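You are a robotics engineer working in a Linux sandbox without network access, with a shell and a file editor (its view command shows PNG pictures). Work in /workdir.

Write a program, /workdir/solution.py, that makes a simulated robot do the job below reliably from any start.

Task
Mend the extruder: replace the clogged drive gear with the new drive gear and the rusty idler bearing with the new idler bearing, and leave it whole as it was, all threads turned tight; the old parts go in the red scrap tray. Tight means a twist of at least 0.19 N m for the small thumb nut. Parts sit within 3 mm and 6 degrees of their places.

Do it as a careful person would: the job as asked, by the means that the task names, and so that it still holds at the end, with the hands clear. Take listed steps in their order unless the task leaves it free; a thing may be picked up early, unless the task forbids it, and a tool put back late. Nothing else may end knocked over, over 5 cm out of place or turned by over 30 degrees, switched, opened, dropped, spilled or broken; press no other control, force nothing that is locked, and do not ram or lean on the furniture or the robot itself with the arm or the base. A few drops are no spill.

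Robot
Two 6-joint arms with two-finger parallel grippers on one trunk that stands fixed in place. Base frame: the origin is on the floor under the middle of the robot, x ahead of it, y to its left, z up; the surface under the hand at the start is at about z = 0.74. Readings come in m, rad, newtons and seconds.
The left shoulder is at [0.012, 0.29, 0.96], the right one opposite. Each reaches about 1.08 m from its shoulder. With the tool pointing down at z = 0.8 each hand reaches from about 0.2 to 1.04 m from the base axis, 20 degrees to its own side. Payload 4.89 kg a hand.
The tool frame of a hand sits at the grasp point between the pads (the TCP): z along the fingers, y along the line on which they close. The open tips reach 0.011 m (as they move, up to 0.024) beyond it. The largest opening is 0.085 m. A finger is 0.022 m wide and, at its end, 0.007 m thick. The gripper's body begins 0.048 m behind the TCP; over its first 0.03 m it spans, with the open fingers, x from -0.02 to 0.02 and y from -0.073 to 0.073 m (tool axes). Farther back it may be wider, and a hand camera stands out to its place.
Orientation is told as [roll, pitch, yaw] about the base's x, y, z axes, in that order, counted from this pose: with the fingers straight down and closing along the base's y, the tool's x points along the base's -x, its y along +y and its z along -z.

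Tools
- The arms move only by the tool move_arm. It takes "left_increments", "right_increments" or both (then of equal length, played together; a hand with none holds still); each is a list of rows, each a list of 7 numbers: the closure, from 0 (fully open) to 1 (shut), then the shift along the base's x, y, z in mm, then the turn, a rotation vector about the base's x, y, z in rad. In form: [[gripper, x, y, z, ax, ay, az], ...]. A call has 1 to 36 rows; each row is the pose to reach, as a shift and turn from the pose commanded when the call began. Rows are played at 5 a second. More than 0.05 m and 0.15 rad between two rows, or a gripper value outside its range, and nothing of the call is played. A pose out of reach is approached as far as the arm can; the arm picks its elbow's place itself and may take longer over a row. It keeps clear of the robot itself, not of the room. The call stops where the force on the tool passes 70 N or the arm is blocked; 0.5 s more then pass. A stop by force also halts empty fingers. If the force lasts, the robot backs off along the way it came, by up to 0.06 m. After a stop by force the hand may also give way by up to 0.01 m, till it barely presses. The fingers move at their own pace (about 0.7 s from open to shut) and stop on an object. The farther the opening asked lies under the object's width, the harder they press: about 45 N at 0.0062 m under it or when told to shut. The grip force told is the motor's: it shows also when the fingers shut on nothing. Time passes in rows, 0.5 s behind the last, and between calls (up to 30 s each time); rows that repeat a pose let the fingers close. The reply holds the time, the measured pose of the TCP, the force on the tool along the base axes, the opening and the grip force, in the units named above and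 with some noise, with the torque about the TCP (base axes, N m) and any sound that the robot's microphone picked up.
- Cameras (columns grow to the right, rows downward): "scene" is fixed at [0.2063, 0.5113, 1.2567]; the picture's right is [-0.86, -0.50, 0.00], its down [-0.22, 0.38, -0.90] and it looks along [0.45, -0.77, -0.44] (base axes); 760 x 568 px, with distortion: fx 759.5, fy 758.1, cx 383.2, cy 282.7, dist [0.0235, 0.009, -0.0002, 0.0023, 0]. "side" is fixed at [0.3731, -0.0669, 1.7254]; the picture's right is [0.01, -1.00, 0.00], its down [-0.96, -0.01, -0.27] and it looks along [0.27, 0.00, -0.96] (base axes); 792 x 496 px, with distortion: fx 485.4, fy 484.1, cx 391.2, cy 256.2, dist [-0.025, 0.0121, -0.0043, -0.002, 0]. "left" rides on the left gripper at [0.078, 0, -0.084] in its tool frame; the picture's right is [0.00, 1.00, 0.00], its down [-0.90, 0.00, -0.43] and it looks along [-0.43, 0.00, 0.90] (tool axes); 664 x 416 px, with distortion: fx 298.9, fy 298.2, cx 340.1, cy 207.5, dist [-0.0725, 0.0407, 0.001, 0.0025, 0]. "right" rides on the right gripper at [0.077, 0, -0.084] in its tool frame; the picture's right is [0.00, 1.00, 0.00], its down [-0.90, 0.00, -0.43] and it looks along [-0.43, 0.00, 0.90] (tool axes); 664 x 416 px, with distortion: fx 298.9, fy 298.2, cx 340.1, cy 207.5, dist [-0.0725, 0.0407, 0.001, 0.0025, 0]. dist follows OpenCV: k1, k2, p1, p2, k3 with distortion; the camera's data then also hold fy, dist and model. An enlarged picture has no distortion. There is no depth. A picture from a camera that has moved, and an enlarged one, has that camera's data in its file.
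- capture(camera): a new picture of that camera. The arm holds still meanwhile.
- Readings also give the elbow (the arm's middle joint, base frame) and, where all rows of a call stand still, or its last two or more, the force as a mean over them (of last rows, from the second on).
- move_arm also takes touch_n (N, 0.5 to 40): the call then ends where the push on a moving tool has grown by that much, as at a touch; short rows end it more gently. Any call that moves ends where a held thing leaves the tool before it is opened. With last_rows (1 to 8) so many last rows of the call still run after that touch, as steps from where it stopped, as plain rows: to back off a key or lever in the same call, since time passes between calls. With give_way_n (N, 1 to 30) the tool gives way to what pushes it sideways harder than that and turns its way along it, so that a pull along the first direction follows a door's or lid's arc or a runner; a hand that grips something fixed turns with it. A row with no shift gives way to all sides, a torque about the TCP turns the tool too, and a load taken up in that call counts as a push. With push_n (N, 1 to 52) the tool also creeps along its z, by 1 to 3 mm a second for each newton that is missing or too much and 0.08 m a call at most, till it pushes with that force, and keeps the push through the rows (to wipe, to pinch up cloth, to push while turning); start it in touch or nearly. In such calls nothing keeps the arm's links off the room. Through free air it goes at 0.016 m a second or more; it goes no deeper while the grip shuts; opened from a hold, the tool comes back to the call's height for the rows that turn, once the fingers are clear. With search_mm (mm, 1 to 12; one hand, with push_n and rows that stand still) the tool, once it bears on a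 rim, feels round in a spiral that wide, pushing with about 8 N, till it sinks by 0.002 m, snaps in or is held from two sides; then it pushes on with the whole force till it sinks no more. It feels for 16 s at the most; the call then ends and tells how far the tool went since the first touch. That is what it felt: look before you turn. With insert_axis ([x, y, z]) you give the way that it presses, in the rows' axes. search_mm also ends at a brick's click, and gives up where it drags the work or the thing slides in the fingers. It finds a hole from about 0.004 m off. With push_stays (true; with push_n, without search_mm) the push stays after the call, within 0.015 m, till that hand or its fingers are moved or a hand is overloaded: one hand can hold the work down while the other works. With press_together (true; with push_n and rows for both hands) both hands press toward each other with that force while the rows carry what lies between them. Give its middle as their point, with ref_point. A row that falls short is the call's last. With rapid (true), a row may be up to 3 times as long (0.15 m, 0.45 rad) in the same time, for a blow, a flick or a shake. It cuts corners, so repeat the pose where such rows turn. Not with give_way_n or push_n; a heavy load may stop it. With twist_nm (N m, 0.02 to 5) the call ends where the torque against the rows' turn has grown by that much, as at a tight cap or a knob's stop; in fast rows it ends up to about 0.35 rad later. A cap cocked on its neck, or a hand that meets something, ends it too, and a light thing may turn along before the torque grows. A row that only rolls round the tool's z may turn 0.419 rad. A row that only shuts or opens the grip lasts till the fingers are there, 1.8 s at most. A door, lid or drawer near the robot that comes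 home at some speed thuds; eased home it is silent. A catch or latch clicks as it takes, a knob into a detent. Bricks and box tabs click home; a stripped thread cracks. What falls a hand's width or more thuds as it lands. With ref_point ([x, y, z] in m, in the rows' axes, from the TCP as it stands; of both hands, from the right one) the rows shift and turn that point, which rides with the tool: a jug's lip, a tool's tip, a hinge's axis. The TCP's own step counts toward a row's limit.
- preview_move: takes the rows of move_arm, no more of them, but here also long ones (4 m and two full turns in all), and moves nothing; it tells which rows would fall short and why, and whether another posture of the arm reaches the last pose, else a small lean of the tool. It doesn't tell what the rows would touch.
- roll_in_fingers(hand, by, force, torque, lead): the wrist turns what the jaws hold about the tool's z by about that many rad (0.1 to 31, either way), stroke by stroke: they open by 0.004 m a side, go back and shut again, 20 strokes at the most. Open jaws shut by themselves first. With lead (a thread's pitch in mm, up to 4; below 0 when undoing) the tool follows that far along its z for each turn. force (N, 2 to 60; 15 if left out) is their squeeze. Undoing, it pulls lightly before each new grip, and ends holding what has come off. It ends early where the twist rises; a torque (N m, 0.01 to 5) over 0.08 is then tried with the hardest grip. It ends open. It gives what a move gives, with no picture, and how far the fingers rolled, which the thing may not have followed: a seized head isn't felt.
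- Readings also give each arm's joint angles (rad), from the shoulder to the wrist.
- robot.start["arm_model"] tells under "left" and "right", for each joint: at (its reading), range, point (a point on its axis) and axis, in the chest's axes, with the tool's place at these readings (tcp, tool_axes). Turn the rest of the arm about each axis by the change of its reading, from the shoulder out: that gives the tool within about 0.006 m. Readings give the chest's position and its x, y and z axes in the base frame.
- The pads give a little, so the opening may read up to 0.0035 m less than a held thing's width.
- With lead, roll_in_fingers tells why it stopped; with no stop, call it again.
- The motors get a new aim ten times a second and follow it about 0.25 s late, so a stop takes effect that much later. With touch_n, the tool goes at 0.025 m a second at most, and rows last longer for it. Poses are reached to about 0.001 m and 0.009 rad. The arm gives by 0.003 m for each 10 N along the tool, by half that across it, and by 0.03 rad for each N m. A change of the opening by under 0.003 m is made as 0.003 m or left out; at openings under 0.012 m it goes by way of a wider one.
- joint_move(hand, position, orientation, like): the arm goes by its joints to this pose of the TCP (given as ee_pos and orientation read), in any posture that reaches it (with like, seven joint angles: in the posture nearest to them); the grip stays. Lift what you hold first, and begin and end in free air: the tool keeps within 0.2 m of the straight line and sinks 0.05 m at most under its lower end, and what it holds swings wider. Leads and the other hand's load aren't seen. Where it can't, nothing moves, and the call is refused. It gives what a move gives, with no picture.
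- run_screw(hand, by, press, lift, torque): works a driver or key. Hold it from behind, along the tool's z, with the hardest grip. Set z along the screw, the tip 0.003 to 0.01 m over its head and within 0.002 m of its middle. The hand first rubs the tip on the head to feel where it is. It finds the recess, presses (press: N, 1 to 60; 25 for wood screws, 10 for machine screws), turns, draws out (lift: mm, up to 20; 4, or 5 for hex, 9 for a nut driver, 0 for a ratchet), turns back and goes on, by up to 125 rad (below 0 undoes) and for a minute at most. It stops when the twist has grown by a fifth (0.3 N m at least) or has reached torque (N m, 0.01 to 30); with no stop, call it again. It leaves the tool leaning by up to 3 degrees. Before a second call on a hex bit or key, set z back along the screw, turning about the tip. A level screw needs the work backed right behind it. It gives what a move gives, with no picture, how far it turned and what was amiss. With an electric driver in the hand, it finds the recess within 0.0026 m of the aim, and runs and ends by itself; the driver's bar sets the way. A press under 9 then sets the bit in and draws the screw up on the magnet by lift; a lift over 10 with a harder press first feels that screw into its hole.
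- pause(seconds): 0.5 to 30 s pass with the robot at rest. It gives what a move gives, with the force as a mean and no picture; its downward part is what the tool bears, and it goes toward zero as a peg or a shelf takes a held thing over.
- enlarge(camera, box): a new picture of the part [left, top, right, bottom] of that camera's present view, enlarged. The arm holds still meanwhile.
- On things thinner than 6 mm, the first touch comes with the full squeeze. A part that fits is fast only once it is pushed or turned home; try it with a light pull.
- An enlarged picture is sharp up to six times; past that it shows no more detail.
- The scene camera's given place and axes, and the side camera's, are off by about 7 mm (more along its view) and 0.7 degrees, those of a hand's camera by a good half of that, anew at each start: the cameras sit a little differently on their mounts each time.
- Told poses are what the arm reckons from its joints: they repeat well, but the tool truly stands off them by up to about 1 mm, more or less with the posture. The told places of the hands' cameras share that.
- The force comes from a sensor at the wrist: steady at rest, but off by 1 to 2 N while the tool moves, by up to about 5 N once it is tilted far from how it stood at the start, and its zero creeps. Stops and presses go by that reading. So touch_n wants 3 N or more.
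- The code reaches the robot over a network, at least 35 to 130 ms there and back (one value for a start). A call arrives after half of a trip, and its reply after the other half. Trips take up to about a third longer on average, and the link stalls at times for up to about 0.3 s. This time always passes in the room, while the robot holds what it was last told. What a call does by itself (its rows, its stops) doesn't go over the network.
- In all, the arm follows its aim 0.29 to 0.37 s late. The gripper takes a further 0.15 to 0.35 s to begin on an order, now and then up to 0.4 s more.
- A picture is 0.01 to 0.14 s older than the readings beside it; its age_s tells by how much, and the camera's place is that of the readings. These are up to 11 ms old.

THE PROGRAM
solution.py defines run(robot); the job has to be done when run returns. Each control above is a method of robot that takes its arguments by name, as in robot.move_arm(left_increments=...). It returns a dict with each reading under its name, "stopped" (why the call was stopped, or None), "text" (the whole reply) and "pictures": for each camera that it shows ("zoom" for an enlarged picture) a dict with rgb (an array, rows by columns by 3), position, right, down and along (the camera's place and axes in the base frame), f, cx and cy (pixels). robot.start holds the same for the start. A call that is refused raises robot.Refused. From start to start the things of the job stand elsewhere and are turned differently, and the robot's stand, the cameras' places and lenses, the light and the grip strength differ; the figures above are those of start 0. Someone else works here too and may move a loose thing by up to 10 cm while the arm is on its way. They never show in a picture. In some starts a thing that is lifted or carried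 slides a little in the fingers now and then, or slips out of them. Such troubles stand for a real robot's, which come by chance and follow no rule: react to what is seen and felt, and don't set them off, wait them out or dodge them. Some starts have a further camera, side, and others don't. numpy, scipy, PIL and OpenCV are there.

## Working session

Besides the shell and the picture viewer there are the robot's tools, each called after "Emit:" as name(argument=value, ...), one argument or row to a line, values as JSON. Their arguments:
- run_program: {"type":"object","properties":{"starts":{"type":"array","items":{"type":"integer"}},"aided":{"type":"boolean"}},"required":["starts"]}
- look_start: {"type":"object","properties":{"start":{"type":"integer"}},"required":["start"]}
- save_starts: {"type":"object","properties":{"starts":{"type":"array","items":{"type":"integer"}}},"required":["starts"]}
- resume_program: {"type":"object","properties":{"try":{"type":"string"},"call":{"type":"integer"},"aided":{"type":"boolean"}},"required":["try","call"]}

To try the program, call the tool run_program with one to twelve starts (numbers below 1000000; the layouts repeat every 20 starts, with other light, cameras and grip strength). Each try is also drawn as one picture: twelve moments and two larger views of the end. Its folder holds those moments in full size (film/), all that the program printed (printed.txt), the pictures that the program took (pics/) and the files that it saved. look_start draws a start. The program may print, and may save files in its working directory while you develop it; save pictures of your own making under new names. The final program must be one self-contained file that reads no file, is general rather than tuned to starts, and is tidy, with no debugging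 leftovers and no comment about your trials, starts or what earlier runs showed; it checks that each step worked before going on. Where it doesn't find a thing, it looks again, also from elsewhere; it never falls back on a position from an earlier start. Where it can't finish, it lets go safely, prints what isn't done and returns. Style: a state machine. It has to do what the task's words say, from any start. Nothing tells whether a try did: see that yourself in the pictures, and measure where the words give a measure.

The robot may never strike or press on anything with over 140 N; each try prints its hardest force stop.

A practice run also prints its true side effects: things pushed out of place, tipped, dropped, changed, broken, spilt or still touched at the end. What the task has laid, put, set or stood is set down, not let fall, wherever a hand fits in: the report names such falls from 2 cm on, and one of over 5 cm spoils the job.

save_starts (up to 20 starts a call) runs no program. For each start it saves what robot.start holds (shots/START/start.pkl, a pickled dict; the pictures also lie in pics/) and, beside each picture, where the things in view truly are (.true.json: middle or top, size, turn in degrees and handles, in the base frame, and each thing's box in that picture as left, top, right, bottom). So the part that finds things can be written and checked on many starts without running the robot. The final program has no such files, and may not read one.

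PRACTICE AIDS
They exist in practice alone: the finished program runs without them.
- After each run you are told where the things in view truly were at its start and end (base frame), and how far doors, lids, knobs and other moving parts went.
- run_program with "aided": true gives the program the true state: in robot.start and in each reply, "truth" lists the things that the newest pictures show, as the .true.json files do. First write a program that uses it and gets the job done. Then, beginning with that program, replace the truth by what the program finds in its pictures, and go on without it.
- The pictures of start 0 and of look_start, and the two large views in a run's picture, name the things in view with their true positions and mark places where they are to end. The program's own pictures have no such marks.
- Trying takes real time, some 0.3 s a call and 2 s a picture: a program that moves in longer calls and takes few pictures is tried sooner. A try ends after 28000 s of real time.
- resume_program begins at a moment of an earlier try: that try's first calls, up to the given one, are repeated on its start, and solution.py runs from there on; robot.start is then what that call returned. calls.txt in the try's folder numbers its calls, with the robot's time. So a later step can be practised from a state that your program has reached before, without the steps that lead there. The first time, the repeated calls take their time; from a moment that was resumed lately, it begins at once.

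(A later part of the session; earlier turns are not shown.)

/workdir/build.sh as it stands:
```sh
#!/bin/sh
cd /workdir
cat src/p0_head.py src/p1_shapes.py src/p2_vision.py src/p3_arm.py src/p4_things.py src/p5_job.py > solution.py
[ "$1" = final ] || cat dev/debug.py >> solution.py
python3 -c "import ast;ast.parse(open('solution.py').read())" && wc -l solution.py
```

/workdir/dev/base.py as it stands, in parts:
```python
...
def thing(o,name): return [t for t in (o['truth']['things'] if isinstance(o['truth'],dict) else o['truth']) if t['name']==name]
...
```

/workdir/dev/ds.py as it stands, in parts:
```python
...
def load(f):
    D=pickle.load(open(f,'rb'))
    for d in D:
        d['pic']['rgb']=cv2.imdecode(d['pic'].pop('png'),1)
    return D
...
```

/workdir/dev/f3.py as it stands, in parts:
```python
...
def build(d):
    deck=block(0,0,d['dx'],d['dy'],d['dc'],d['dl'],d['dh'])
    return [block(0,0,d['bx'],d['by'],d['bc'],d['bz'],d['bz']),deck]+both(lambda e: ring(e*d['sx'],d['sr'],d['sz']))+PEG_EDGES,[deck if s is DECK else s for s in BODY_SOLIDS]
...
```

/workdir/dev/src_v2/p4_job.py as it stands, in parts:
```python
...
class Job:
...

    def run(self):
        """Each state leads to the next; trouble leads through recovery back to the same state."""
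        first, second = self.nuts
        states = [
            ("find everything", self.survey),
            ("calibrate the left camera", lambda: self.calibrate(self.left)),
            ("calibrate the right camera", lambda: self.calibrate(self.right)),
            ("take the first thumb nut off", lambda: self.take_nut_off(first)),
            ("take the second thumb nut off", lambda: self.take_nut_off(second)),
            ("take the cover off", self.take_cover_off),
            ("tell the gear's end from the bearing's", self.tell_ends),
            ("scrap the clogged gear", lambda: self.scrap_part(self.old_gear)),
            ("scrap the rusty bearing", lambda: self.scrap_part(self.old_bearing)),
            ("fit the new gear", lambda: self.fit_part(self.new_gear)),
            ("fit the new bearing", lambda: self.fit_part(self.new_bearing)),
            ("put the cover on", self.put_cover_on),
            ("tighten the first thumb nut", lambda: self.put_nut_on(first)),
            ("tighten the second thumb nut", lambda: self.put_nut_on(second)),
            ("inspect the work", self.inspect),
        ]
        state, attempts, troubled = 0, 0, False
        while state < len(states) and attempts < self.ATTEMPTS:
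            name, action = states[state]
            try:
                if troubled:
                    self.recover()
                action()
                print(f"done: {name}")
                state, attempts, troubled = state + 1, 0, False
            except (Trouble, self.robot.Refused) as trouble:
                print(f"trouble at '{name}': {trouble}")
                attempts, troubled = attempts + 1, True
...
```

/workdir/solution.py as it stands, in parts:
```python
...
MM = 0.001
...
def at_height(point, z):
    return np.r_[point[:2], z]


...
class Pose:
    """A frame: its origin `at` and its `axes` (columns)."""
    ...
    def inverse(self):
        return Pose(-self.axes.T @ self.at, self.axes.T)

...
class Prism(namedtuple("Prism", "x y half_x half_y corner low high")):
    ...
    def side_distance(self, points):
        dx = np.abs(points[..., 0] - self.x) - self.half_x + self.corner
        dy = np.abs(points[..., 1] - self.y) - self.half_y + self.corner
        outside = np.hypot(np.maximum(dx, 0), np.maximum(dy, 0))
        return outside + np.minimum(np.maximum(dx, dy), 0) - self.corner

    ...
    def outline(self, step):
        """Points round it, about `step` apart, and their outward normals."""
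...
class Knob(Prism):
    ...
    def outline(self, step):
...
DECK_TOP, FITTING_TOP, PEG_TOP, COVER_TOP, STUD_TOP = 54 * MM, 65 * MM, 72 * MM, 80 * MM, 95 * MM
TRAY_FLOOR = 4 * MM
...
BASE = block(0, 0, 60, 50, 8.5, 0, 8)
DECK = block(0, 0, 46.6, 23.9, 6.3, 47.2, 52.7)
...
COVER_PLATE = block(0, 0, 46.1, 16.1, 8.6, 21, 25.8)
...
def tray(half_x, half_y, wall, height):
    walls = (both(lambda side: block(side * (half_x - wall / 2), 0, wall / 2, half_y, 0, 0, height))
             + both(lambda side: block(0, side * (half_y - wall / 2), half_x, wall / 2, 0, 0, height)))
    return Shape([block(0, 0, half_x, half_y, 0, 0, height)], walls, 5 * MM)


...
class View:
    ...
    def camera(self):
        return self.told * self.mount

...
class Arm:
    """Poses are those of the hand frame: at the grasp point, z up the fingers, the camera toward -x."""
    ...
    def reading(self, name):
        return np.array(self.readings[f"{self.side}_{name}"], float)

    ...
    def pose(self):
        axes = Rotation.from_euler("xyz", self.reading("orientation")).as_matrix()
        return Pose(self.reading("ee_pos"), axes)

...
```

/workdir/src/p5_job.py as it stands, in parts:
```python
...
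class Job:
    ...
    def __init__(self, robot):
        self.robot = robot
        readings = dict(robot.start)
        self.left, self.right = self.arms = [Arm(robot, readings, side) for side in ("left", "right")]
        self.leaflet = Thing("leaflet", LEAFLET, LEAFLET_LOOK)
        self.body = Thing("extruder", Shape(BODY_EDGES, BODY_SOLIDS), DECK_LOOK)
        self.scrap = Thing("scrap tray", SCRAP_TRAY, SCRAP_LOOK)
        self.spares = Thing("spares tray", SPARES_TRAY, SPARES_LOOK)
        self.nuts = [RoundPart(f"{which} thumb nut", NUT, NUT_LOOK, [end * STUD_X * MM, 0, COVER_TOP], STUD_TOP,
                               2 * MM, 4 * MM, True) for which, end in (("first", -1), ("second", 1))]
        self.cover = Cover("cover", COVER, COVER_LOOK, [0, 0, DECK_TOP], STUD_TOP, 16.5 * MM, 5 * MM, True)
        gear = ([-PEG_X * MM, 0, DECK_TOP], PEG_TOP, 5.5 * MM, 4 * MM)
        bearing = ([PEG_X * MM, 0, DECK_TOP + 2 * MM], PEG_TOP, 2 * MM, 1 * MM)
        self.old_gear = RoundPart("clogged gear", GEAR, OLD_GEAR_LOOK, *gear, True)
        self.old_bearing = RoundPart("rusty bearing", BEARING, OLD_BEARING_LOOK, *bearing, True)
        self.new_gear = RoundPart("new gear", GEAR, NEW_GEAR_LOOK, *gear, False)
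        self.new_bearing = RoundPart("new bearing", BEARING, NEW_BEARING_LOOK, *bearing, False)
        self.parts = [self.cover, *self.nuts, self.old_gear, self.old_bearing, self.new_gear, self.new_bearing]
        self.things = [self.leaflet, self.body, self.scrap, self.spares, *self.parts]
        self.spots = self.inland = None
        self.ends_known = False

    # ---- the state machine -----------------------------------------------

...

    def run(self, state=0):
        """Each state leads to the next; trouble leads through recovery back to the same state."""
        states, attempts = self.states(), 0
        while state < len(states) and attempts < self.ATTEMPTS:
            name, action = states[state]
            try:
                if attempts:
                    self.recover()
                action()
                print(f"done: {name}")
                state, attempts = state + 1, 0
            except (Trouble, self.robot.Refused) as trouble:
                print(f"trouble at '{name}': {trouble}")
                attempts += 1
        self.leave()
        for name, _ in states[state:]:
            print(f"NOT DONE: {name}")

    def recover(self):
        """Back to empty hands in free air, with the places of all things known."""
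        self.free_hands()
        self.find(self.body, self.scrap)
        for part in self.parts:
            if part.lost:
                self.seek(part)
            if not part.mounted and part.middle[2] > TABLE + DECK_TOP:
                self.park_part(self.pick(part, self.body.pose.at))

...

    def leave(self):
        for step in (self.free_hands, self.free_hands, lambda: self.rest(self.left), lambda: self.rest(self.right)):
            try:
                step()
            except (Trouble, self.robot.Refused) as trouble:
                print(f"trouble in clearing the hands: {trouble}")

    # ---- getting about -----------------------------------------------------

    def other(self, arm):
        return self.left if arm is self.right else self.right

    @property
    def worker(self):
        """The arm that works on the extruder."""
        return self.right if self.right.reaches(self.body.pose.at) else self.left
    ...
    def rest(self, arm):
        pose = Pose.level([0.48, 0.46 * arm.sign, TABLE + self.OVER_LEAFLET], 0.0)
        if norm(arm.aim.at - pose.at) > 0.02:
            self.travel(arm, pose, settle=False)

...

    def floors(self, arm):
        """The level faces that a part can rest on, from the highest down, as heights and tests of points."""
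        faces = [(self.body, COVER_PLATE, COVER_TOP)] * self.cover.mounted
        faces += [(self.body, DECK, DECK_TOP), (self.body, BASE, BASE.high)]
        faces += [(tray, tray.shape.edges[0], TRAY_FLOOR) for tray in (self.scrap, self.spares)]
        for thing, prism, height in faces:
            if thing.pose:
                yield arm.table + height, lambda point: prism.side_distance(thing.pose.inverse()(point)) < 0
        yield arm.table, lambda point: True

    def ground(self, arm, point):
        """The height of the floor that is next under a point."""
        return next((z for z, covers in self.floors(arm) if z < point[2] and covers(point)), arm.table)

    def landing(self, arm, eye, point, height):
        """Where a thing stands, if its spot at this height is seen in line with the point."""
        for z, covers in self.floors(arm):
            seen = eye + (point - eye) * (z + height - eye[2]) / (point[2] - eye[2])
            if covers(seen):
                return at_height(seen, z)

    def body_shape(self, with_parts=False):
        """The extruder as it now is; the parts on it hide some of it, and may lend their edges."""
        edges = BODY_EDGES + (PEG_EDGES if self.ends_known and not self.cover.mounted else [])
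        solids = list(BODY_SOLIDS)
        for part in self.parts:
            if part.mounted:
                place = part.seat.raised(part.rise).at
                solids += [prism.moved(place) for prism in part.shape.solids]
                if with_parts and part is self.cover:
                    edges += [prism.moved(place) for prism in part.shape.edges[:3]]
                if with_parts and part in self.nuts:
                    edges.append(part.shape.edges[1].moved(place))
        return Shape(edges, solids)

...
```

```bash
cd /workdir; sed -n 400,800p src/p5_job.py; cat dev/debug.py; cat dev/x1.py | head -40; cat dev/lg.sh
```

```text
        self.go(arm, above(grip), grip.width + 20 * MM)
        self.measure_part(arm, part, 14 * MM)
        grip = self.best_grip(arm, part, arm.aim.yaw)
        if arm.aim.angle_to(grip.pose) > 0.1:
            self.go(arm, above(grip), grip.width + 20 * MM)
        arm.move(grip.pose.backed(30 * MM), width=grip.width + 12 * MM, careful=True)
        self.measure_part(arm, part, 4 * MM)
        grip = min(part.grips(self.ground(arm, part.middle)),
                   key=lambda new: norm(new.pose.at - grip.pose.at) + 0.03 * new.pose.angle_to(grip.pose))
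        if arm.aim.angle_to(grip.pose) > 0.2:
            raise Trouble(f"the {part.name} has turned over")
        self.close_on(arm, part, grip.pose, grip.width)
        arm.hold(part, part.pose, grip.width)
        part.pose = None
        if grip.pose.tilt > 0.2:
            arm.move(arm.aim.backed(45 * MM), settle=False, careful=True)
        return arm

    @staticmethod
    def handy(arm):
        """Whether the held part is upright in the fingers, and about as deep as is usual."""
        lift = -arm.grip.at[2] - finger_length(arm.bite)
        return arm.grip.tilt < 0.25 and abs(lift - arm.held.lift) < 5.5 * MM

    def fetch(self, part, goal):
        """Get the part, upright, into a hand that reaches the goal, and tell which."""
        for _ in range(10):
            arm = next((arm for arm in self.arms if arm.held is part), None)
            if not arm:
                self.pick(part, goal)
            elif self.handy(arm) and arm.reaches(goal):
                return arm
            elif part is self.cover and arm.grip.tilt > 1.0:
                self.hand_over(arm)
            else:
                self.park_part(arm)
        raise Trouble(f"cannot get the {part.name} upright")

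    def hand_over(self, giver):
        """Pass the cover to the other hand, which takes it a quarter turn nearer to upright."""
        cover, taker = self.cover, self.other(giver)
        offer, take = (Pose([0.47, 0.0, TABLE + 0.17], turn([-arm.sign * np.pi / 4, 0, 0])) for arm in (giver, taker))

        def choose(offers):
            held = giver.grip.inverse()
            pairs = [(offer, hold) for offer in offers for hold in cover.holds
                     if hold.pose.tilt < held.tilt - 1.0 and abs(hold.pose.at[0] - held.at[0]) > 37 * MM
                     and take.angle_to(offer * giver.grip * hold.pose) < 0.6]
            if not pairs:
                raise Trouble("the other hand has no room on the cover")
            return pairs[0]

        offer, _ = choose([offer, offer * HALF_TURN])
        self.go(giver, offer)
        self.measure_grip(giver)
        _, hold = choose([offer])
        grip = giver.pose * giver.grip * hold.pose
        self.travel(taker, grip.backed(0.08), hold.width + 16 * MM)
        taker.move(grip, careful=True)
        taker.set_fingers(0.0)
        if abs(taker.opening - hold.width) > 2.5 * MM:
            raise Trouble("the other hand did not get hold of the cover")
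        giver.held = None
        taker.hold(cover, taker.aim * hold.pose.inverse(), hold.width)
        giver.set_fingers(giver.bite + 16 * MM)
        giver.move(giver.aim.backed(0.08), settle=False)

    def let_go(self, arm, spare=8 * MM, lost=False):
        part, arm.held = arm.held, None
        part.pose, part.mounted, part.lost = arm.pose * arm.grip, False, lost
        arm.set_fingers(arm.bite + spare)

    def lowered(self, arm, point, yaw):
        """The hand's pose that sets its part down there, tipped as far toward standing as the table allows."""
        axis = arm.grip.axes[:, 2]
        pitch = wrap(np.arctan2(-axis[0], axis[2]) - 0.7, np.pi) + 0.7
        hand = Pose.level(ORIGIN.at, yaw, np.clip(pitch, -0.45, 1.0) if abs(axis[1]) < 0.7 else 0.0)
        lowest = at_height(hand(arm.grip(arm.held.centre)), hand(arm.points())[:, 2].min())
        return Pose(at_height(point, self.ground(arm, at_height(point, TABLE + 0.02))) - lowest, hand.axes)

    def set_down(self, arm, point, yaw):
        self.go(arm, self.lowered(arm, point, yaw).raised(0.045))
        self.measure_grip(arm)
        pose = self.lowered(arm, point, yaw)
        arm.move(pose.raised(20 * MM), settle=False)
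        if not arm.feel(pose.raised(-10 * MM), step=2 * MM) or arm.aim.at[2] > pose.at[2] + 12 * MM:
            raise Trouble(f"the {arm.held.name} did not come to rest where it should")
        self.let_go(arm)
        arm.move(arm.aim.backed(30 * MM), settle=False)

    def park_part(self, arm):
        """Set the held part down on a free piece of table, well in from the edge and near the extruder."""
        room = self.room(self.spots + 6 * MM * UP) - arm.held.shape.solids[0].half_x
        merits = (10 * np.minimum(room, 0.065) + 10 * np.minimum(self.inland, 0.13)
                  - apart(self.spots, self.body.pose.at + [-0.12, -0.06, 0]))
        merits[~(arm.reaches(self.spots) & self.worker.reaches(self.spots))] = -9
        for spot in self.spots[np.argsort(-merits)[:90:3]]:
            if self.lowered(arm, spot, 0.0).tilt > 0.6:
                yaws = arm.sign * np.array([1.2, 0.7])
            else:
                yaws = arm.aim.yaw + np.array([0, 1, -1, 2, -2]) * np.pi / 4
            for yaw in yaws:
                if arm.can_turn_to(yaw, spot) and self.room(self.lowered(arm, spot, yaw)(arm.points())).min() > 0.02:
                    return self.set_down(arm, spot, yaw)
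        raise Trouble(f"there is no room to set the {arm.held.name} down")

    # ---- working on the extruder ---------------------------------------------

    def draw_off(self, arm, part, drag, wiggles=0):
        """Draw the gripped part up off its peg, with too light a pull to lift the extruder.

        Where it takes more than `drag` it is turned to and fro, so many times at most.  False if it holds out.
        """
        arm.play([arm.aim] * 3)
        start, unloaded, standing = arm.aim, arm.force[2], self.placed(part)
        arm.hold(part, standing, part.width)
        step, easy = 1.2 * MM, 0
        while easy < 3:
            arm.play([arm.aim.raised(step)] * 3)
            step, easy = 2 * MM, easy + 1
            if unloaded - arm.force[2] > drag:
                if not wiggles:
                    arm.held = None
                    arm.move(Pose(at_height(start.at, arm.pose.at[2]), start.axes), settle=False)
                    return False
                axis = Pose(standing.at)
                sides = [axis.nudged(np.r_[0, 0, 0, side * 0.11 * UP]) * axis.inverse() * arm.aim for side in (1, -1)]
                arm.play(([sides[0]] * 2 + [sides[1]] * 2) * 3 + [arm.aim] * 3)
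                step, easy, wiggles = (self.PULL - unloaded + arm.force[2]) * arm.GIVE, 0, wiggles - 1
        clear = start.raised(arm.table + part.entry + 5 * MM - standing.at[2])
        if clear.at[2] > arm.aim.at[2] and arm.feel(clear, 2.5 * MM, 6.0):
            raise Trouble(f"the {part.name} jams on its peg")
        part.mounted, part.pose = False, None
        return True

    def put_on(self, part):
        """Fetch the part, lead it down its peg as far as the fingers can, let go, and tell the arm."""
        arm = self.fetch(part, self.body.pose.at)
        self.visit(arm, part, aside=0.07 * (part is self.cover))
        if not self.measure_grip(arm) or not self.handy(arm):
            raise Trouble(f"the {part.name} sits badly in the fingers")
        yaw = arm.aim.yaw + arm.grip.yaw
        if part is self.cover:
            yaw = self.body.pose.yaw + np.pi * np.round((yaw - self.body.pose.yaw) / np.pi)
            depth = DECK_TOP - 4 * MM
        elif part in self.nuts:
            depth = COVER_TOP + self.THREAD + 0.5 * MM
        else:
            depth = max(part.seat.at[2], FITTING_TOP + MM + arm.grip.at[2] + finger_length(part.width))

        def over(height):
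            return Pose.level(self.body.pose(at_height(part.seat.at, height)), yaw) * arm.grip.inverse()

        def foot():
            return self.body.pose.inverse()(arm.pose(arm.grip.at))[2]

        arm.move(over(STUD_TOP + 4 * MM))
        if part.entry < STUD_TOP:
            arm.move(over(part.entry + 4 * MM), careful=True)
        if arm.feel(over(min(depth, part.entry - part.catch - MM))) and foot() > part.entry - part.catch:
            arm.push(9, 3, search_mm=2.5)
            if foot() > part.entry - part.catch:
                raise Trouble(f"the {part.name} did not go onto its peg")
        if part is self.cover and foot() > DECK_TOP + 3 * MM:
            arm.push(12, 18)
        part.rise = foot() - part.seat.at[2]
        self.let_go(arm, 6 * MM)
        part.mounted = True
        return arm

    def press_home(self, arm, part):
        """Press on the part's top with the finger tips, one each side of its middle."""
        self.visit(arm, part, 12.5 * MM)
        outward = np.sign(part.seat.at[0]) * 3 * MM
        top = Pose.level(self.body.pose(part.seat([outward, 0, part.height + finger_length(0)])), self.axis_yaw(arm))
        arm.move(top.raised(part.rise + 6 * MM), careful=True)
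        arm.feel(top.raised(-4 * MM), step=2 * MM)
        part.rise = arm.pose.at[2] - top.at[2]
        for force in (12 if part.rise < 1 * MM or part is self.cover else 36, 50):
            part.rise = arm.push(force, 18).at[2] - top.at[2]
            if part.rise < 1 * MM:
                break
        if abs(part.rise) > 1.5 * MM:
            part.mounted, part.lost = False, True
            raise Trouble(f"the {part.name} is not in its seat")
        part.rise = 0.0

    def wrist_end(self, arm, nut, end):
        """The hand's pose on a mounted nut, with the wrist at one end of its range."""
        foot = self.placed(nut).at
        return nut.upright_grip(foot, arm.middle_yaw(foot) + end * arm.WRIST_RANGE)

    def wind_to(self, arm, pose):
        """With the fingers open, roll the wrist round to this pose."""
        middle = arm.middle_yaw(pose.at)
        angle = wrap(pose.yaw - middle) - wrap(arm.aim.yaw - middle)
        rows = arm.roll(arm.aim, angle)
        arm.play(rows + arm.line(rows[-1], pose))

    def grip_nut(self, arm, nut, end):
        self.wind_to(arm, self.wrist_end(arm, nut, end).raised(0.025))
        self.close_on(arm, nut, self.wrist_end(arm, nut, end), nut.width)

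    def tighten(self, arm, nut):
        """Turn in small steps till the twist is enough; False if the nut still runs freely."""
        arm.play([arm.aim] * 2, nut.width + 8 * MM)
        zero = arm.reading("torque")[2]
        arm.set_fingers(0.0)
        twists = []
        for _ in range(16):
            arm.play([arm.aim.nudged(np.r_[0, 0, 0, -0.05 * UP])] * 2)
            twists.append(arm.reading("torque")[2] - zero)
            if min(twists[-2:]) > self.TIGHT - 0.04 and twists[-1] > self.TIGHT:
                break
        arm.set_fingers(nut.width + 8 * MM)
        tight = np.mean(twists[-2:]) > self.TIGHT_ENOUGH
        if not tight:
            self.wind_to(arm, self.wrist_end(arm, nut, 1))
        return tight

    def scrapped(self, part):
        return part.pose and not part.mounted and (
            SCRAP_TRAY.edges[0].side_distance(self.scrap.pose.inverse()(part.middle)) < -9 * MM)

    # ---- the states ----------------------------------------------------------

    def survey(self):
        for arm in self.arms:
            arm.move(Pose(at_height(arm.aim.at, max(arm.aim.at[2], TABLE + self.OVER_LEAFLET)), arm.aim.axes),
                     settle=False)
        views = [self.overlook(arm, pose) for arm, pose, _ in islice(self.outlooks(), 2)]
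        self.spots, self.inland = table_top(views, self.right.wood)
        self.find(*self.things)

    def calibrate(self, arm):
        """Learn how the camera sits from views round the extruder, and the table's height from a touch."""
        shape, matches = self.body_shape(with_parts=True), []
        for yaw, offset in ((0.0, [0.0, -0.03, 0.26]), (-1.6, [0.02, 0.0, 0.16]),
                            (0.0, [0.02, 0.04, 0.16]), (1.6, [0.02, 0.0, 0.16])):
            guess = Pose.level(at_height(self.body.pose.at, arm.table), self.body.pose.yaw)
            self.go(arm, Pose.level(guess.at, -arm.sign * yaw) * Pose(offset), arm.WIDEST)
            view = arm.look(guess(padded(self.body.hull, 10 * MM)))
            rough = self.locate(view, shape, guess, 0.025, 0.04, 0.02)
            fit = refine([view], shape, rough.pose, [0.01, 0.01, 0.01, 0.02, 0.02, 0.05])
            self.confirm(self.body, Fit(guess, fit.quality))
            matches.append(match(view, shape, fit.pose, 0.4 * MM))

        def solve(pose, rise):
            mount = arm.mount
            for tolerance in (20 * MM, 3 * MM, 0.5 * MM, 0.3 * MM):
                pose, mount = adjust(matches, pose, mount, [0.1, 0.1, rise, 0, 0, 0.1] + [0.008] * 3 + [0.015] * 3,
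                                     tolerance)
            if max(np.median(np.abs(misfit(found, pose, mount))) for found in matches) > 0.45 * MM:
                raise Trouble("the views of the extruder do not agree")
            return pose, mount

        pose, _ = solve(guess, 1 * MM)
        top = Pose.level(pose([0, 0, COVER_TOP + finger_length(0)]), arm.aim.yaw)
        arm.move(top.raised(0.04), width=0.0, settle=False)
        arm.move(top.raised(12 * MM), settle=False)
        if not arm.feel(top.raised(-12 * MM)):
            raise Trouble("the fingers did not find the cover")
        table = arm.pose.at[2] - finger_length(0) - COVER_TOP
        arm.move(arm.aim.raised(0.05), settle=False)
        self.body.pose, arm.mount = solve(Pose(at_height(pose.at, table), pose.axes), 0)
        arm.table = table

    def take_nut_off(self, nut):
        if nut.mounted:
            arm = self.worker
            self.visit(arm, nut, nut.width + 10 * MM)
            self.grip_nut(arm, nut, -1)
            sweep = 2 * arm.WRIST_RANGE
            lead, undone = self.PITCH * sweep / (2 * np.pi), nut.rise
            while True:
                arm.play(arm.roll(arm.aim, sweep, lead))
                undone += lead
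                nut.rise = min(undone, self.THREAD)
                if undone > self.THREAD + 0.5 * MM and self.draw_off(arm, nut, 2.5):
                    break
                if undone > self.THREAD + 4 * MM:
                    raise Trouble(f"the {nut.name} does not come off")
                back = [arm.aim] + arm.roll(arm.aim, -sweep)
                arm.play(back + back[-1:], [nut.width + 8 * MM] * len(back) + [0.0])
            self.park_part(arm)

    def take_cover_off(self):
        arm, cover = self.worker, self.cover
        if cover.mounted:
            self.visit(arm, cover, cover.width + 12 * MM)
            grip = cover.upright_grip(self.placed(cover).at, self.axis_yaw(arm))
            arm.move(grip.raised(0.02), settle=False, careful=True)
            self.close_on(arm, cover, grip, cover.width)
            if not self.draw_off(arm, cover, 6.0):
                raise Trouble("the cover does not come off")
            self.park_part(arm)

    def tell_ends(self):
        """The extruder looks alike from both ends while it is closed; now the old parts tell them apart."""
        arm = self.worker
        self.visit(arm, self.cover, 0.04)
        view = arm.look(self.body.pose(self.cover.seat(self.cover.hull)))
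        merits = [sum(refine([view], part.shape, pose * part.seat, [MM, MM, 0, 0, 0, 0], 0.5 * MM).quality
                      for part in (self.old_gear, self.old_bearing))
                  for pose in (self.body.pose, self.body.pose * HALF_TURN)]
        if abs(merits[0] - merits[1]) < 0.2:
            raise Trouble("cannot tell the old gear from the old bearing")
        if merits[1] > merits[0]:
            self.body.pose = self.body.pose * HALF_TURN
            for nut in self.nuts:
                nut.seat = Pose(HALF_TURN(nut.seat.at))
        self.ends_known = True

    def scrap_part(self, part):
        if part.mounted:
            arm = self.worker
            self.visit(arm, part, part.width + 8 * MM)
            yaw = self.axis_yaw(arm)
            outward = 7 * MM * np.sign(part.seat.at[0]) * np.cos(yaw - self.body.pose.yaw)
            grip = part.upright_grip(self.placed(part).at, yaw, outward).raised(MM - part.lift)
            grip = grip.raised(max(0.0, DECK_TOP + 2 * MM - part.seat.at[2] - part.rise))
            arm.move(grip.raised(0.022), careful=True)
            self.close_on(arm, part, grip, part.width)
            if not self.draw_off(arm, part, 2.5, wiggles=40):
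                raise Trouble(f"the {part.name} does not come off")
        if not self.scrapped(part):
            arm = self.fetch(part, self.scrap.pose.at)
            self.measure_tray(arm)
            spots = self.scrap.pose([[x * MM, 0, 10 * MM] for x in (-22, 22)])
            self.set_down(arm, spots[self.room(spots, self.scrap).argmax()], 0.0)

    def fit_part(self, part):
        self.press_home(self.worker if part.mounted else self.put_on(part), part)

    def put_nut_on(self, nut):
        arm = self.worker if nut.mounted else self.put_on(nut)
        met = nut.rise < 0.3 * MM
        self.measure_nut(arm, nut)
        self.grip_nut(arm, nut, 1)
        sweep = 2 * arm.WRIST_RANGE
        for _ in range(12):
            if met and self.tighten(arm, nut):
                break
            drop = min(self.PITCH * sweep / (2 * np.pi), nut.rise)
            nut.rise -= drop
            met = arm.play([arm.aim] + arm.roll(arm.aim, -sweep, -drop), nut.width - 3 * MM, twist_nm=0.1)
            arm.set_fingers(nut.width + 8 * MM)
            self.wind_to(arm, self.wrist_end(arm, nut, 1))
        else:
            raise Trouble(f"the {nut.name} does not come tight")
        self.measure_nut(arm, nut)
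        if nut.rise > 1.2 * MM:
            raise Trouble(f"the {nut.name} is tight but not down on the cover")
        nut.rise = 0.0

    def measure_nut(self, arm, nut):
        self.visit(arm, nut, nut.width + 10 * MM)
        self.look_at_peg(arm, nut)
        if nut.lost:
            raise Trouble(f"the {nut.name} is not on its stud")

    def inspect_scrap(self):
        for part in (self.old_gear, self.old_bearing):
            self.scrap_part(part)
            arm = max(self.arms, key=lambda arm: -apart(arm.base, self.scrap.pose.at))
            self.measure_tray(arm)
            self.measure_part(arm, part, 10 * MM)
            if not self.scrapped(part):
                raise Trouble(f"the {part.name} is not in the scrap tray")


def run(robot):
    Job(robot).run()


# ======================= development instrumentation =======================
import pickle as _pk, time as _tm, traceback as _tb, builtins as _bi
_LOG=open('log.txt','w'); _DATA=[]; _T={}; _J=[None]; _T0=_tm.time(); _NC=[0]
np.set_printoptions(suppress=True,linewidth=250)
def _log(*a): _bi.print(*a,file=_LOG,flush=True)
def print(*a):
    t=_J[0].right.readings['clock'] if _J[0] else 0
    _log('##',t,*a)
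    if not str(a[0]).startswith('done'): _bi.print(t,*[str(x)[:150] for x in a])
def _r(x,k=1,n=1): return np.round(np.asarray(x,float)*k,n).tolist()
class _Rob:
    def __init__(s,r): s._r=r; s.start=r.start; s.Refused=r.Refused
    def __getattr__(s,name):
        def f(**k):
            _NC[0]+=1
            o=getattr(s._r,name)(**k); t=o.get('truth') or []
            for x in (t['things'] if isinstance(t,dict) else t): _T[x['name']]=x
            s.last=o
            if name in('capture','enlarge'):
                p=dict(list(o['pictures'].values())[0]); p['png']=cv2.imencode('.png',p.pop('rgb'))[1]; j=_J[0]
                a=getattr(j,k['camera'],None) if j else None
                if isinstance(a,Arm):
                    _DATA.append(dict(call=_NC[0],hand=a.side,pic=p,pos=a.pose.at,R=a.pose.axes@np.diag([-1.,1,-1]),opening=a.opening,mount=(a.mount.at,a.mount.axes),camera=(a.camera.at,a.camera.axes),table=a.table,wood=a.wood,truth=list(t['things'] if isinstance(t,dict) else t),held=a.held and a.held.name,grip=a.grip and (a.grip.at,a.grip.axes),fits=[]))
                _log(f'[{_NC[0]}] pic #{len(_DATA)-1}',name,k.get('box'))
            return o
        return f
def _where():
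    return '<'.join([f.name for f in _tb.extract_stack()[::-1] if not f.name.startswith(('_','<')) and f.name not in('f','run')][:3])
_play=Arm.play
def _play2(s,poses,widths=None,**k):
    try: return _play(s,poses,widths,**k)
    finally:
        o=s.robot.last if hasattr(s.robot,'last') else {}
        extra=' | '.join(l for l in o.get('text','').split('chest axes')[-1].split('\n')[1:] if l and not l.startswith('stopped'))[:200]
        _log(f'[{_NC[0]}]',s.readings['clock'],s.side[0],_where(),len(poses),k or '','p',_r(s.pose.at,1000),'e',_r(s.pose.at-poses[-1].at,1000),'o',_r(s.reading('orientation'),1,3),'F',_r(s.force),'Tz',s.reading('torque')[2],'w',_r(s.opening,1000),s.readings[s.side+'_finger_force'],(o.get('stopped') or '')[:110],extra)
Arm.play=_play2
_refine=refine
def _refine2(views,shape,pose,doubt,reach=1.2*MM):
    f=_refine(views,shape,pose,doubt,reach)
    nm={id(v):k for k,v in globals().items() if isinstance(v,Shape)}.get(id(shape),'BODY')
    _log('    fit',_where(),nm,'q',round(f.quality,2),_r(f.pose.at,1000,2),'rpy',_r(Rotation.from_matrix(f.pose.axes).as_euler('xyz',degrees=True)))
    if _DATA: _DATA[-1]['fits'].append((nm,[tuple(map(float,p)) for p in shape.edges],[tuple(map(float,p)) for p in shape.solids],f.pose.at,f.pose.axes,f.quality,_where()))
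    return f
refine=_refine2
def run(robot):
    try:
        _J[0]=Job(_Rob(robot)); _J[0].run()
    except Exception:
        _log(_tb.format_exc()); _bi.print(_tb.format_exc()[-700:])
    finally:
        _pk.dump(_DATA,open('data.pkl','wb')); _bi.print('real',round(_tm.time()-_T0),'cpu',round(_tm.process_time()),'pics',len(_DATA))

def run(robot):
    readings=dict(robot.start); readings.setdefault('arm_model',None)
    readings['arm_model']={'left':{'point':[[.06,.42,0]]},'right':{'point':[[.06,-.42,0]]}}
    L,R=Arm(robot,readings,'left'),Arm(robot,readings,'right')
    nut=np.array([.5,-.112,.7525])
    box=nut+np.array(list(product((-.02,.02),repeat=3)))
    R.move(Pose(R.aim.at+[0,0,.03],R.aim.axes),width=.06)
    for i,yaw in enumerate(np.radians([-131,-86,-41,4,49,94])):
        try:
            R.move(Pose.level(nut+[0,0,.16],yaw))
            v=R.look(box); cv2.imwrite(f'n{i}.png',v.rgb[...,::-1])
            if i in (0,1,2,3,4):
                R.move(Pose.level(nut+[0,0,.16]-0.07*heading(yaw),yaw,-0.3))
                v=R.look(box); cv2.imwrite(f'm{i}.png',v.rgb[...,::-1])
        except Exception as e: print(i,e)
    def rep(t,a): print(t,np.round(a.pose.at,3),np.round(a.pose.at-a.aim.at,4),readings[a.side+'_joint angles'],readings[a.side+'_elbow'])
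    R.move(Pose.level([.45,-.2,1.0],0))
    for yaw in (0,1.57,-1.57,2.5,-2.5):
        try:
            R.move(Pose.level([.45,-.2,.95],yaw)); R.move(Pose.level([.45,-.2,.95],yaw,1.0)); rep(f'pitch {yaw}',R); R.move(Pose.level([.45,-.2,.95],yaw))
        except Exception as e: print(yaw,e); R.aim=R.pose
    R.move(Pose.level([.45,-.2,.95],0))
    for gap in (.1,.04,0.015):
        try:
            R.move(Pose([.43,-gap,.92+gap],turn([np.pi/4,0,0])),width=.03); rep('V',R)
            L.move(Pose([.475,gap,.92+gap],turn([-np.pi/4,0,0])),width=.044); rep('V',L)
        except Exception as e: print(gap,e); R.aim=R.pose; L.aim=L.pose
    for c in ('scene','left','right'): cv2.imwrite(c+'.png',robot.capture(camera=c)['pictures'][c]['rgb'][...,::-1])
#!/bin/sh
# lg.sh RUN from-regex to-regex [width]
awk -v a="$2" -v b="$3" '$0~a{f=1} f{print} f&&$0~b&&!($0~a){exit}' /workdir/runs/$1*/log.txt | sed -e 's/stopped in row \([0-9]*\) ([a-z ]*): /STOP\1 /; s/the force on the tool changed by.*/touch/; s/; the commanded pose.*//; s/, /,/g; s/{.touch_n.: 4.0}//' | cut -c1-${4:-200}
```

```bash
cd /workdir; python3 - <<'EOF'
import re
p='src/p5_job.py'; s=open(p).read()
def rep(a,b):
    global s
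    assert s.count(a)==1,(s.count(a),a)
    s=s.replace(a,b)
rep('''        self.spots = self.inland = None
        self.ends_known = False
''','''        self.spots = self.inland = None
        self.ends_known = False
        self.state = self.attempts = 0
''')
rep(s[s.index('    def run(self, state=0):'):s.index('    def recover(self):')],
'''    def run(self):
        """Each state leads to the next; trouble leads through recovery back to the same state."""
        states = self.states()
        while self.state < len(states) and self.attempts < self.ATTEMPTS:
            name, action = states[self.state]
            if self.attempt(name, *[self.recover] * (self.attempts > 0), action):
                self.state, self.attempts = self.state + 1, 0
                print(f"done: {name}")
            else:
                self.attempts += 1
        self.leave()
        for name, _ in states[self.state:]:
            print(f"NOT DONE: {name}")

    def attempt(self, name, *steps):
        try:
            for step in steps:
                step()
        except (Trouble, self.robot.Refused, ValueError) as trouble:
            print(f"trouble at '{name}': {trouble}")
            return False
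        return True

''')
rep(s[s.index('    def leave(self):'):s.index('    # ---- getting about')],
'''    def leave(self):
        any(self.attempt("empty the hands", self.free_hands) for _ in range(3))
        for arm in self.arms:
            self.attempt(f"move the {arm.side} arm clear", lambda: self.rest(arm))

''')
rep(s[s.index('    def floors(self, arm):'):s.index('    def body_shape(')],
'''    def floors(self, arm):
        """The level faces that a part can rest on above the table, from the highest down: height, frame, outline."""
        faces = [(COVER_TOP, self.body, COVER_PLATE)] * self.cover.mounted
        faces += [(DECK_TOP, self.body, DECK), (BASE.high, self.body, BASE)]
        faces += [(TRAY_FLOOR, tray, tray.shape.edges[0]) for tray in (self.scrap, self.spares)]
        return [(arm.table + z, thing.pose.inverse(), outline) for z, thing, outline in faces if thing.pose]

    def ground(self, arm, point):
        """The height of the floor that is next under a point."""
        return next((z for z, frame, outline in self.floors(arm)
                     if z < point[2] and outline.side_distance(frame(point)) < 0), arm.table)

    def landing(self, arm, eye, point, height):
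        """Where a thing stands, if its spot at this height is seen in line with the point."""
        def foot(z):
            return at_height(eye + (point - eye) * (z + height - eye[2]) / (point[2] - eye[2]), z)

        return foot(next((z for z, frame, outline in self.floors(arm)
                          if outline.side_distance(frame(foot(z))) < 0), arm.table))

''')
open(p,'w').write(s)
EOF
cat > dev/debug.py <<'EOF'


# ======================= development instrumentation =======================
import pickle as _pk, time as _tm, traceback as _tb, builtins as _bi, sys as _sys, base64 as _b64, zlib as _zl
_LOG=open('log.txt','w'); _DATA=[]; _T={}; _J=[None]; _T0=_tm.time(); _NC=[0]; _SN={}; _RESUME=None
np.set_printoptions(suppress=True,linewidth=250)
def _log(*a): _bi.print(*a,file=_LOG,flush=True)
def _enc(v): return ('POSE',v.at,v.axes) if isinstance(v,Pose) else ('THING',v.name) if isinstance(v,Thing) else v
def _dec(v,j): return v if not(isinstance(v,tuple) and isinstance(v[0],str)) else Pose(v[1],v[2]) if v[0]=='POSE' else [t for t in j.things if t.name==v[1]][0]
def _snap(trouble):
    j=_J[0]
    g=lambda o,ks:{k:_enc(getattr(o,k)) for k in ks.split() if hasattr(o,k)}
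    _SN[_NC[0]]=_pk.dumps(dict(call=_NC[0],things=[g(t,'pose lost mounted rise seat') for t in j.things],arms=[g(a,'base aim width camera mount table wood held grip bite') for a in j.arms],job=dict(g(j,'spots inland ends_known state'),attempts=j.attempts+trouble),readings={k:v for k,v in j.right.readings.items() if k not in('pictures','truth')}))
    _pk.dump(_SN,open('snaps.pkl','wb'))
def print(*a):
    t=_J[0].right.readings['clock'] if _J[0] else 0
    _log('##',f'[{_NC[0]}]',t,*a)
    if not str(a[0]).startswith('done'): _bi.print(f'[{_NC[0]}]',t,*[str(x)[:150] for x in a])
    if isinstance(_sys.exc_info()[1],ValueError): _log(_tb.format_exc())
    _snap(int(str(a[0]).startswith('trouble')))
def _r(x,k=1,n=1): return np.round(np.asarray(x,float)*k,n).tolist()
class _Rob:
    def __init__(s,r): s._r=r; s.start=r.start; s.Refused=r.Refused
    def __getattr__(s,name):
        def f(**k):
            _NC[0]+=1
            o=getattr(s._r,name)(**k); t=o.get('truth') or []
            for x in (t['things'] if isinstance(t,dict) else t): _T[x['name']]=x
            s.last=o
            if name in('capture','enlarge'):
                p=dict(list(o['pictures'].values())[0]); p['png']=cv2.imencode('.png',p.pop('rgb'))[1]; j=_J[0]
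                a=getattr(j,k['camera'],None) if j else None
                if isinstance(a,Arm):
                    _DATA.append(dict(call=_NC[0],hand=a.side,pic=p,pos=a.pose.at,R=a.pose.axes@np.diag([-1.,1,-1]),opening=a.opening,mount=(a.mount.at,a.mount.axes),camera=(a.camera.at,a.camera.axes),table=a.table,wood=a.wood,truth=list(t['things'] if isinstance(t,dict) else t),held=a.held and a.held.name,grip=a.grip and (a.grip.at,a.grip.axes),fits=[]))
                _log(f'[{_NC[0]}] pic #{len(_DATA)-1}',name,k.get('box'))
            return o
        return f
def _where():
    return '<'.join([f.name for f in _tb.extract_stack()[::-1] if not f.name.startswith(('_','<')) and f.name not in('f','run','best','search','attempt','play')][:3])
_play=Arm.play
def _play2(s,poses,widths=None,**k):
    try: return _play(s,poses,widths,**k)
    finally:
        o=s.robot.__dict__.get('last',{})
        extra=' | '.join(l for l in o.get('text','').split('chest axes')[-1].split('\n')[1:] if l and not l.startswith('stopped'))[:200]
        _log(f'[{_NC[0]}]',s.readings['clock'],s.side[0],_where(),len(poses),k or '','p',_r(s.pose.at,1000),'e',_r(s.pose.at-poses[-1].at,1000),'o',_r(s.reading('orientation'),1,3),'F',_r(s.force),'Tz',s.reading('torque')[2],'w',_r(s.opening,1000),s.readings[s.side+'_finger_force'],(o.get('stopped') or '')[:110],extra)
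Arm.play=_play2
_refine=refine
def _refine2(views,shape,pose,doubt,reach=1.2*MM):
    f=_refine(views,shape,pose,doubt,reach)
    nm={id(v):k for k,v in globals().items() if isinstance(v,Shape)}.get(id(shape),'BODY')
    _log('    fit',_where(),nm,'q',round(f.quality,2),_r(f.pose.at,1000,2),'rpy',_r(Rotation.from_matrix(f.pose.axes).as_euler('xyz',degrees=True)))
    if _DATA: _DATA[-1]['fits'].append((nm,[tuple(map(float,p)) for p in shape.edges],[tuple(map(float,p)) for p in shape.solids],f.pose.at,f.pose.axes,f.quality,_where()))
    return f
refine=_refine2
def _script(j): j.run()
def run(robot):
    try:
        r=_Rob(robot)
        if _RESUME:
            sn=_pk.loads(_zl.decompress(_b64.b64decode(_RESUME))); _NC[0]=sn['call']
            r.start={**sn['readings'],'pictures':{},**{k:v for k,v in robot.start.items() if k!='pictures'}}
            r.start['pictures']={}
        j=_J[0]=Job(r)
        if _RESUME:
            for o,d in zip([*j.things,*j.arms,j],[*sn['things'],*sn['arms'],sn['job']]):
                for k,v in d.items(): setattr(o,k,_dec(v,j))
        _script(j)
    except Exception:
        _log(_tb.format_exc()); _bi.print(_tb.format_exc()[-700:])
    finally:
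        _pk.dump(_DATA,open('data.pkl','wb')); _bi.print('real',round(_tm.time()-_T0),'cpu',round(_tm.process_time()),'pics',len(_DATA))
EOF
cat > dev/rs.py <<'EOF'
# rs.py RUN [CALL [script.py]] : list snapshots, or build solution.py for resume_program
import sys,glob,pickle,zlib,base64,os
d=glob.glob(f'/workdir/runs/{sys.argv[1]}*')[0]; sn=pickle.load(open(d+'/snaps.pkl','rb'))
if len(sys.argv)<3:
    os.system(f'grep "^##" {d}/log.txt | cut -c1-170')
else:
    os.system('/workdir/build.sh')
    with open('/workdir/solution.py','a') as f:
        f.write(f'_RESUME={base64.b64encode(zlib.compress(sn[int(sys.argv[2])]))!r}\n')
        if len(sys.argv)>3: f.write(open(sys.argv[3]).read())
    print(os.path.basename(d),sys.argv[2])
EOF
./build.sh; grep -n "\.distance(" solution.py; ls runs | tail -5
# a crude undefined-name check
cat > dev/names.py <<'EOF'
import ast,builtins,sys,symtable
src=open('/workdir/solution.py').read().split('# ======================= development')[0]
t=ast.parse(src); top=symtable.symtable(src,'s','exec')
g={s.get_name() for s in top.get_symbols() if s.is_assigned() or s.is_imported() or s.is_namespace()}
used=set()
def walk(tb):
    for s in tb.get_symbols():
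        if s.is_referenced() and (s.is_global() or tb is top):
            used.add(s.get_name())
            if s.get_name() not in g and not hasattr(builtins,s.get_name()): print('undefined',s.get_name(),'in',tb.get_name())
        if tb.get_type()=='function' and s.is_local() and not s.is_referenced() and s.get_name() not in('_','self','.0') and not any(s.get_name() in c.get_identifiers() for c in tb.get_children()): print('unused local',s.get_name(),'in',tb.get_name())
    for c in tb.get_children(): walk(c)
walk(top); print('unused globals',g-used-{'run'})
attrs={n.attr for n in ast.walk(t) if isinstance(n,ast.Attribute) and isinstance(n.ctx,ast.Load)}
defs={n.name for c in ast.walk(t) if isinstance(c,ast.ClassDef) for n in c.body if isinstance(n,ast.FunctionDef)}
defs|={n.attr for n in ast.walk(t) if isinstance(n,ast.Attribute) and isinstance(n.ctx,ast.Store)}
defs|={n.id for c in ast.walk(t) if isinstance(c,ast.ClassDef) for a in c.body if isinstance(a,ast.Assign) for n in ast.walk(a) if isinstance(n,ast.Name) and isinstance(n.ctx,ast.Store)}
print('unused attrs',{d for d in defs-attrs if not d.startswith('__')})
own={n.attr for n in ast.walk(t) if isinstance(n,ast.Attribute) and isinstance(n.value,ast.Name) and n.value.id in('self','arm','part','nut','thing','cover','giver','taker')}
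print('unknown attrs',own-defs)
print('long',[i+1 for i,l in enumerate(src.split('\n')) if len(l)>120])
EOF
python3 dev/names.py
```

```text
1696 solution.py
994:                        room = np.minimum(room, prism.distance(local))
022_start114
022_start115
022_start116
022_start117
023_start117
unused local points in padded
unused local margin in padded
unused local rim in shell
unused local step in outline
unused local step in misfits
unused local tints in unlikeness
unused local weights in unlikeness
unused local wood in table_top
unused local start in roll
unused local rise in roll
unused local lean in __init__
unused local along in grips
unused local thickness in __init__
unused local lean in __init__
unused local ground in grips
unused local readings in __init__
unused local points in travel
unused local arm in floors
unused local guess in locate
unused local middle in measure_grip
unused local hand in best_grip
unused local held in choose
unused local axis in draw_off
unused globals set()
unused attrs set()
unknown attrs {'half_x', '_replace', 'x', 'low', 'half_y', 'y', 'high', 'corner'}
long [825]
```

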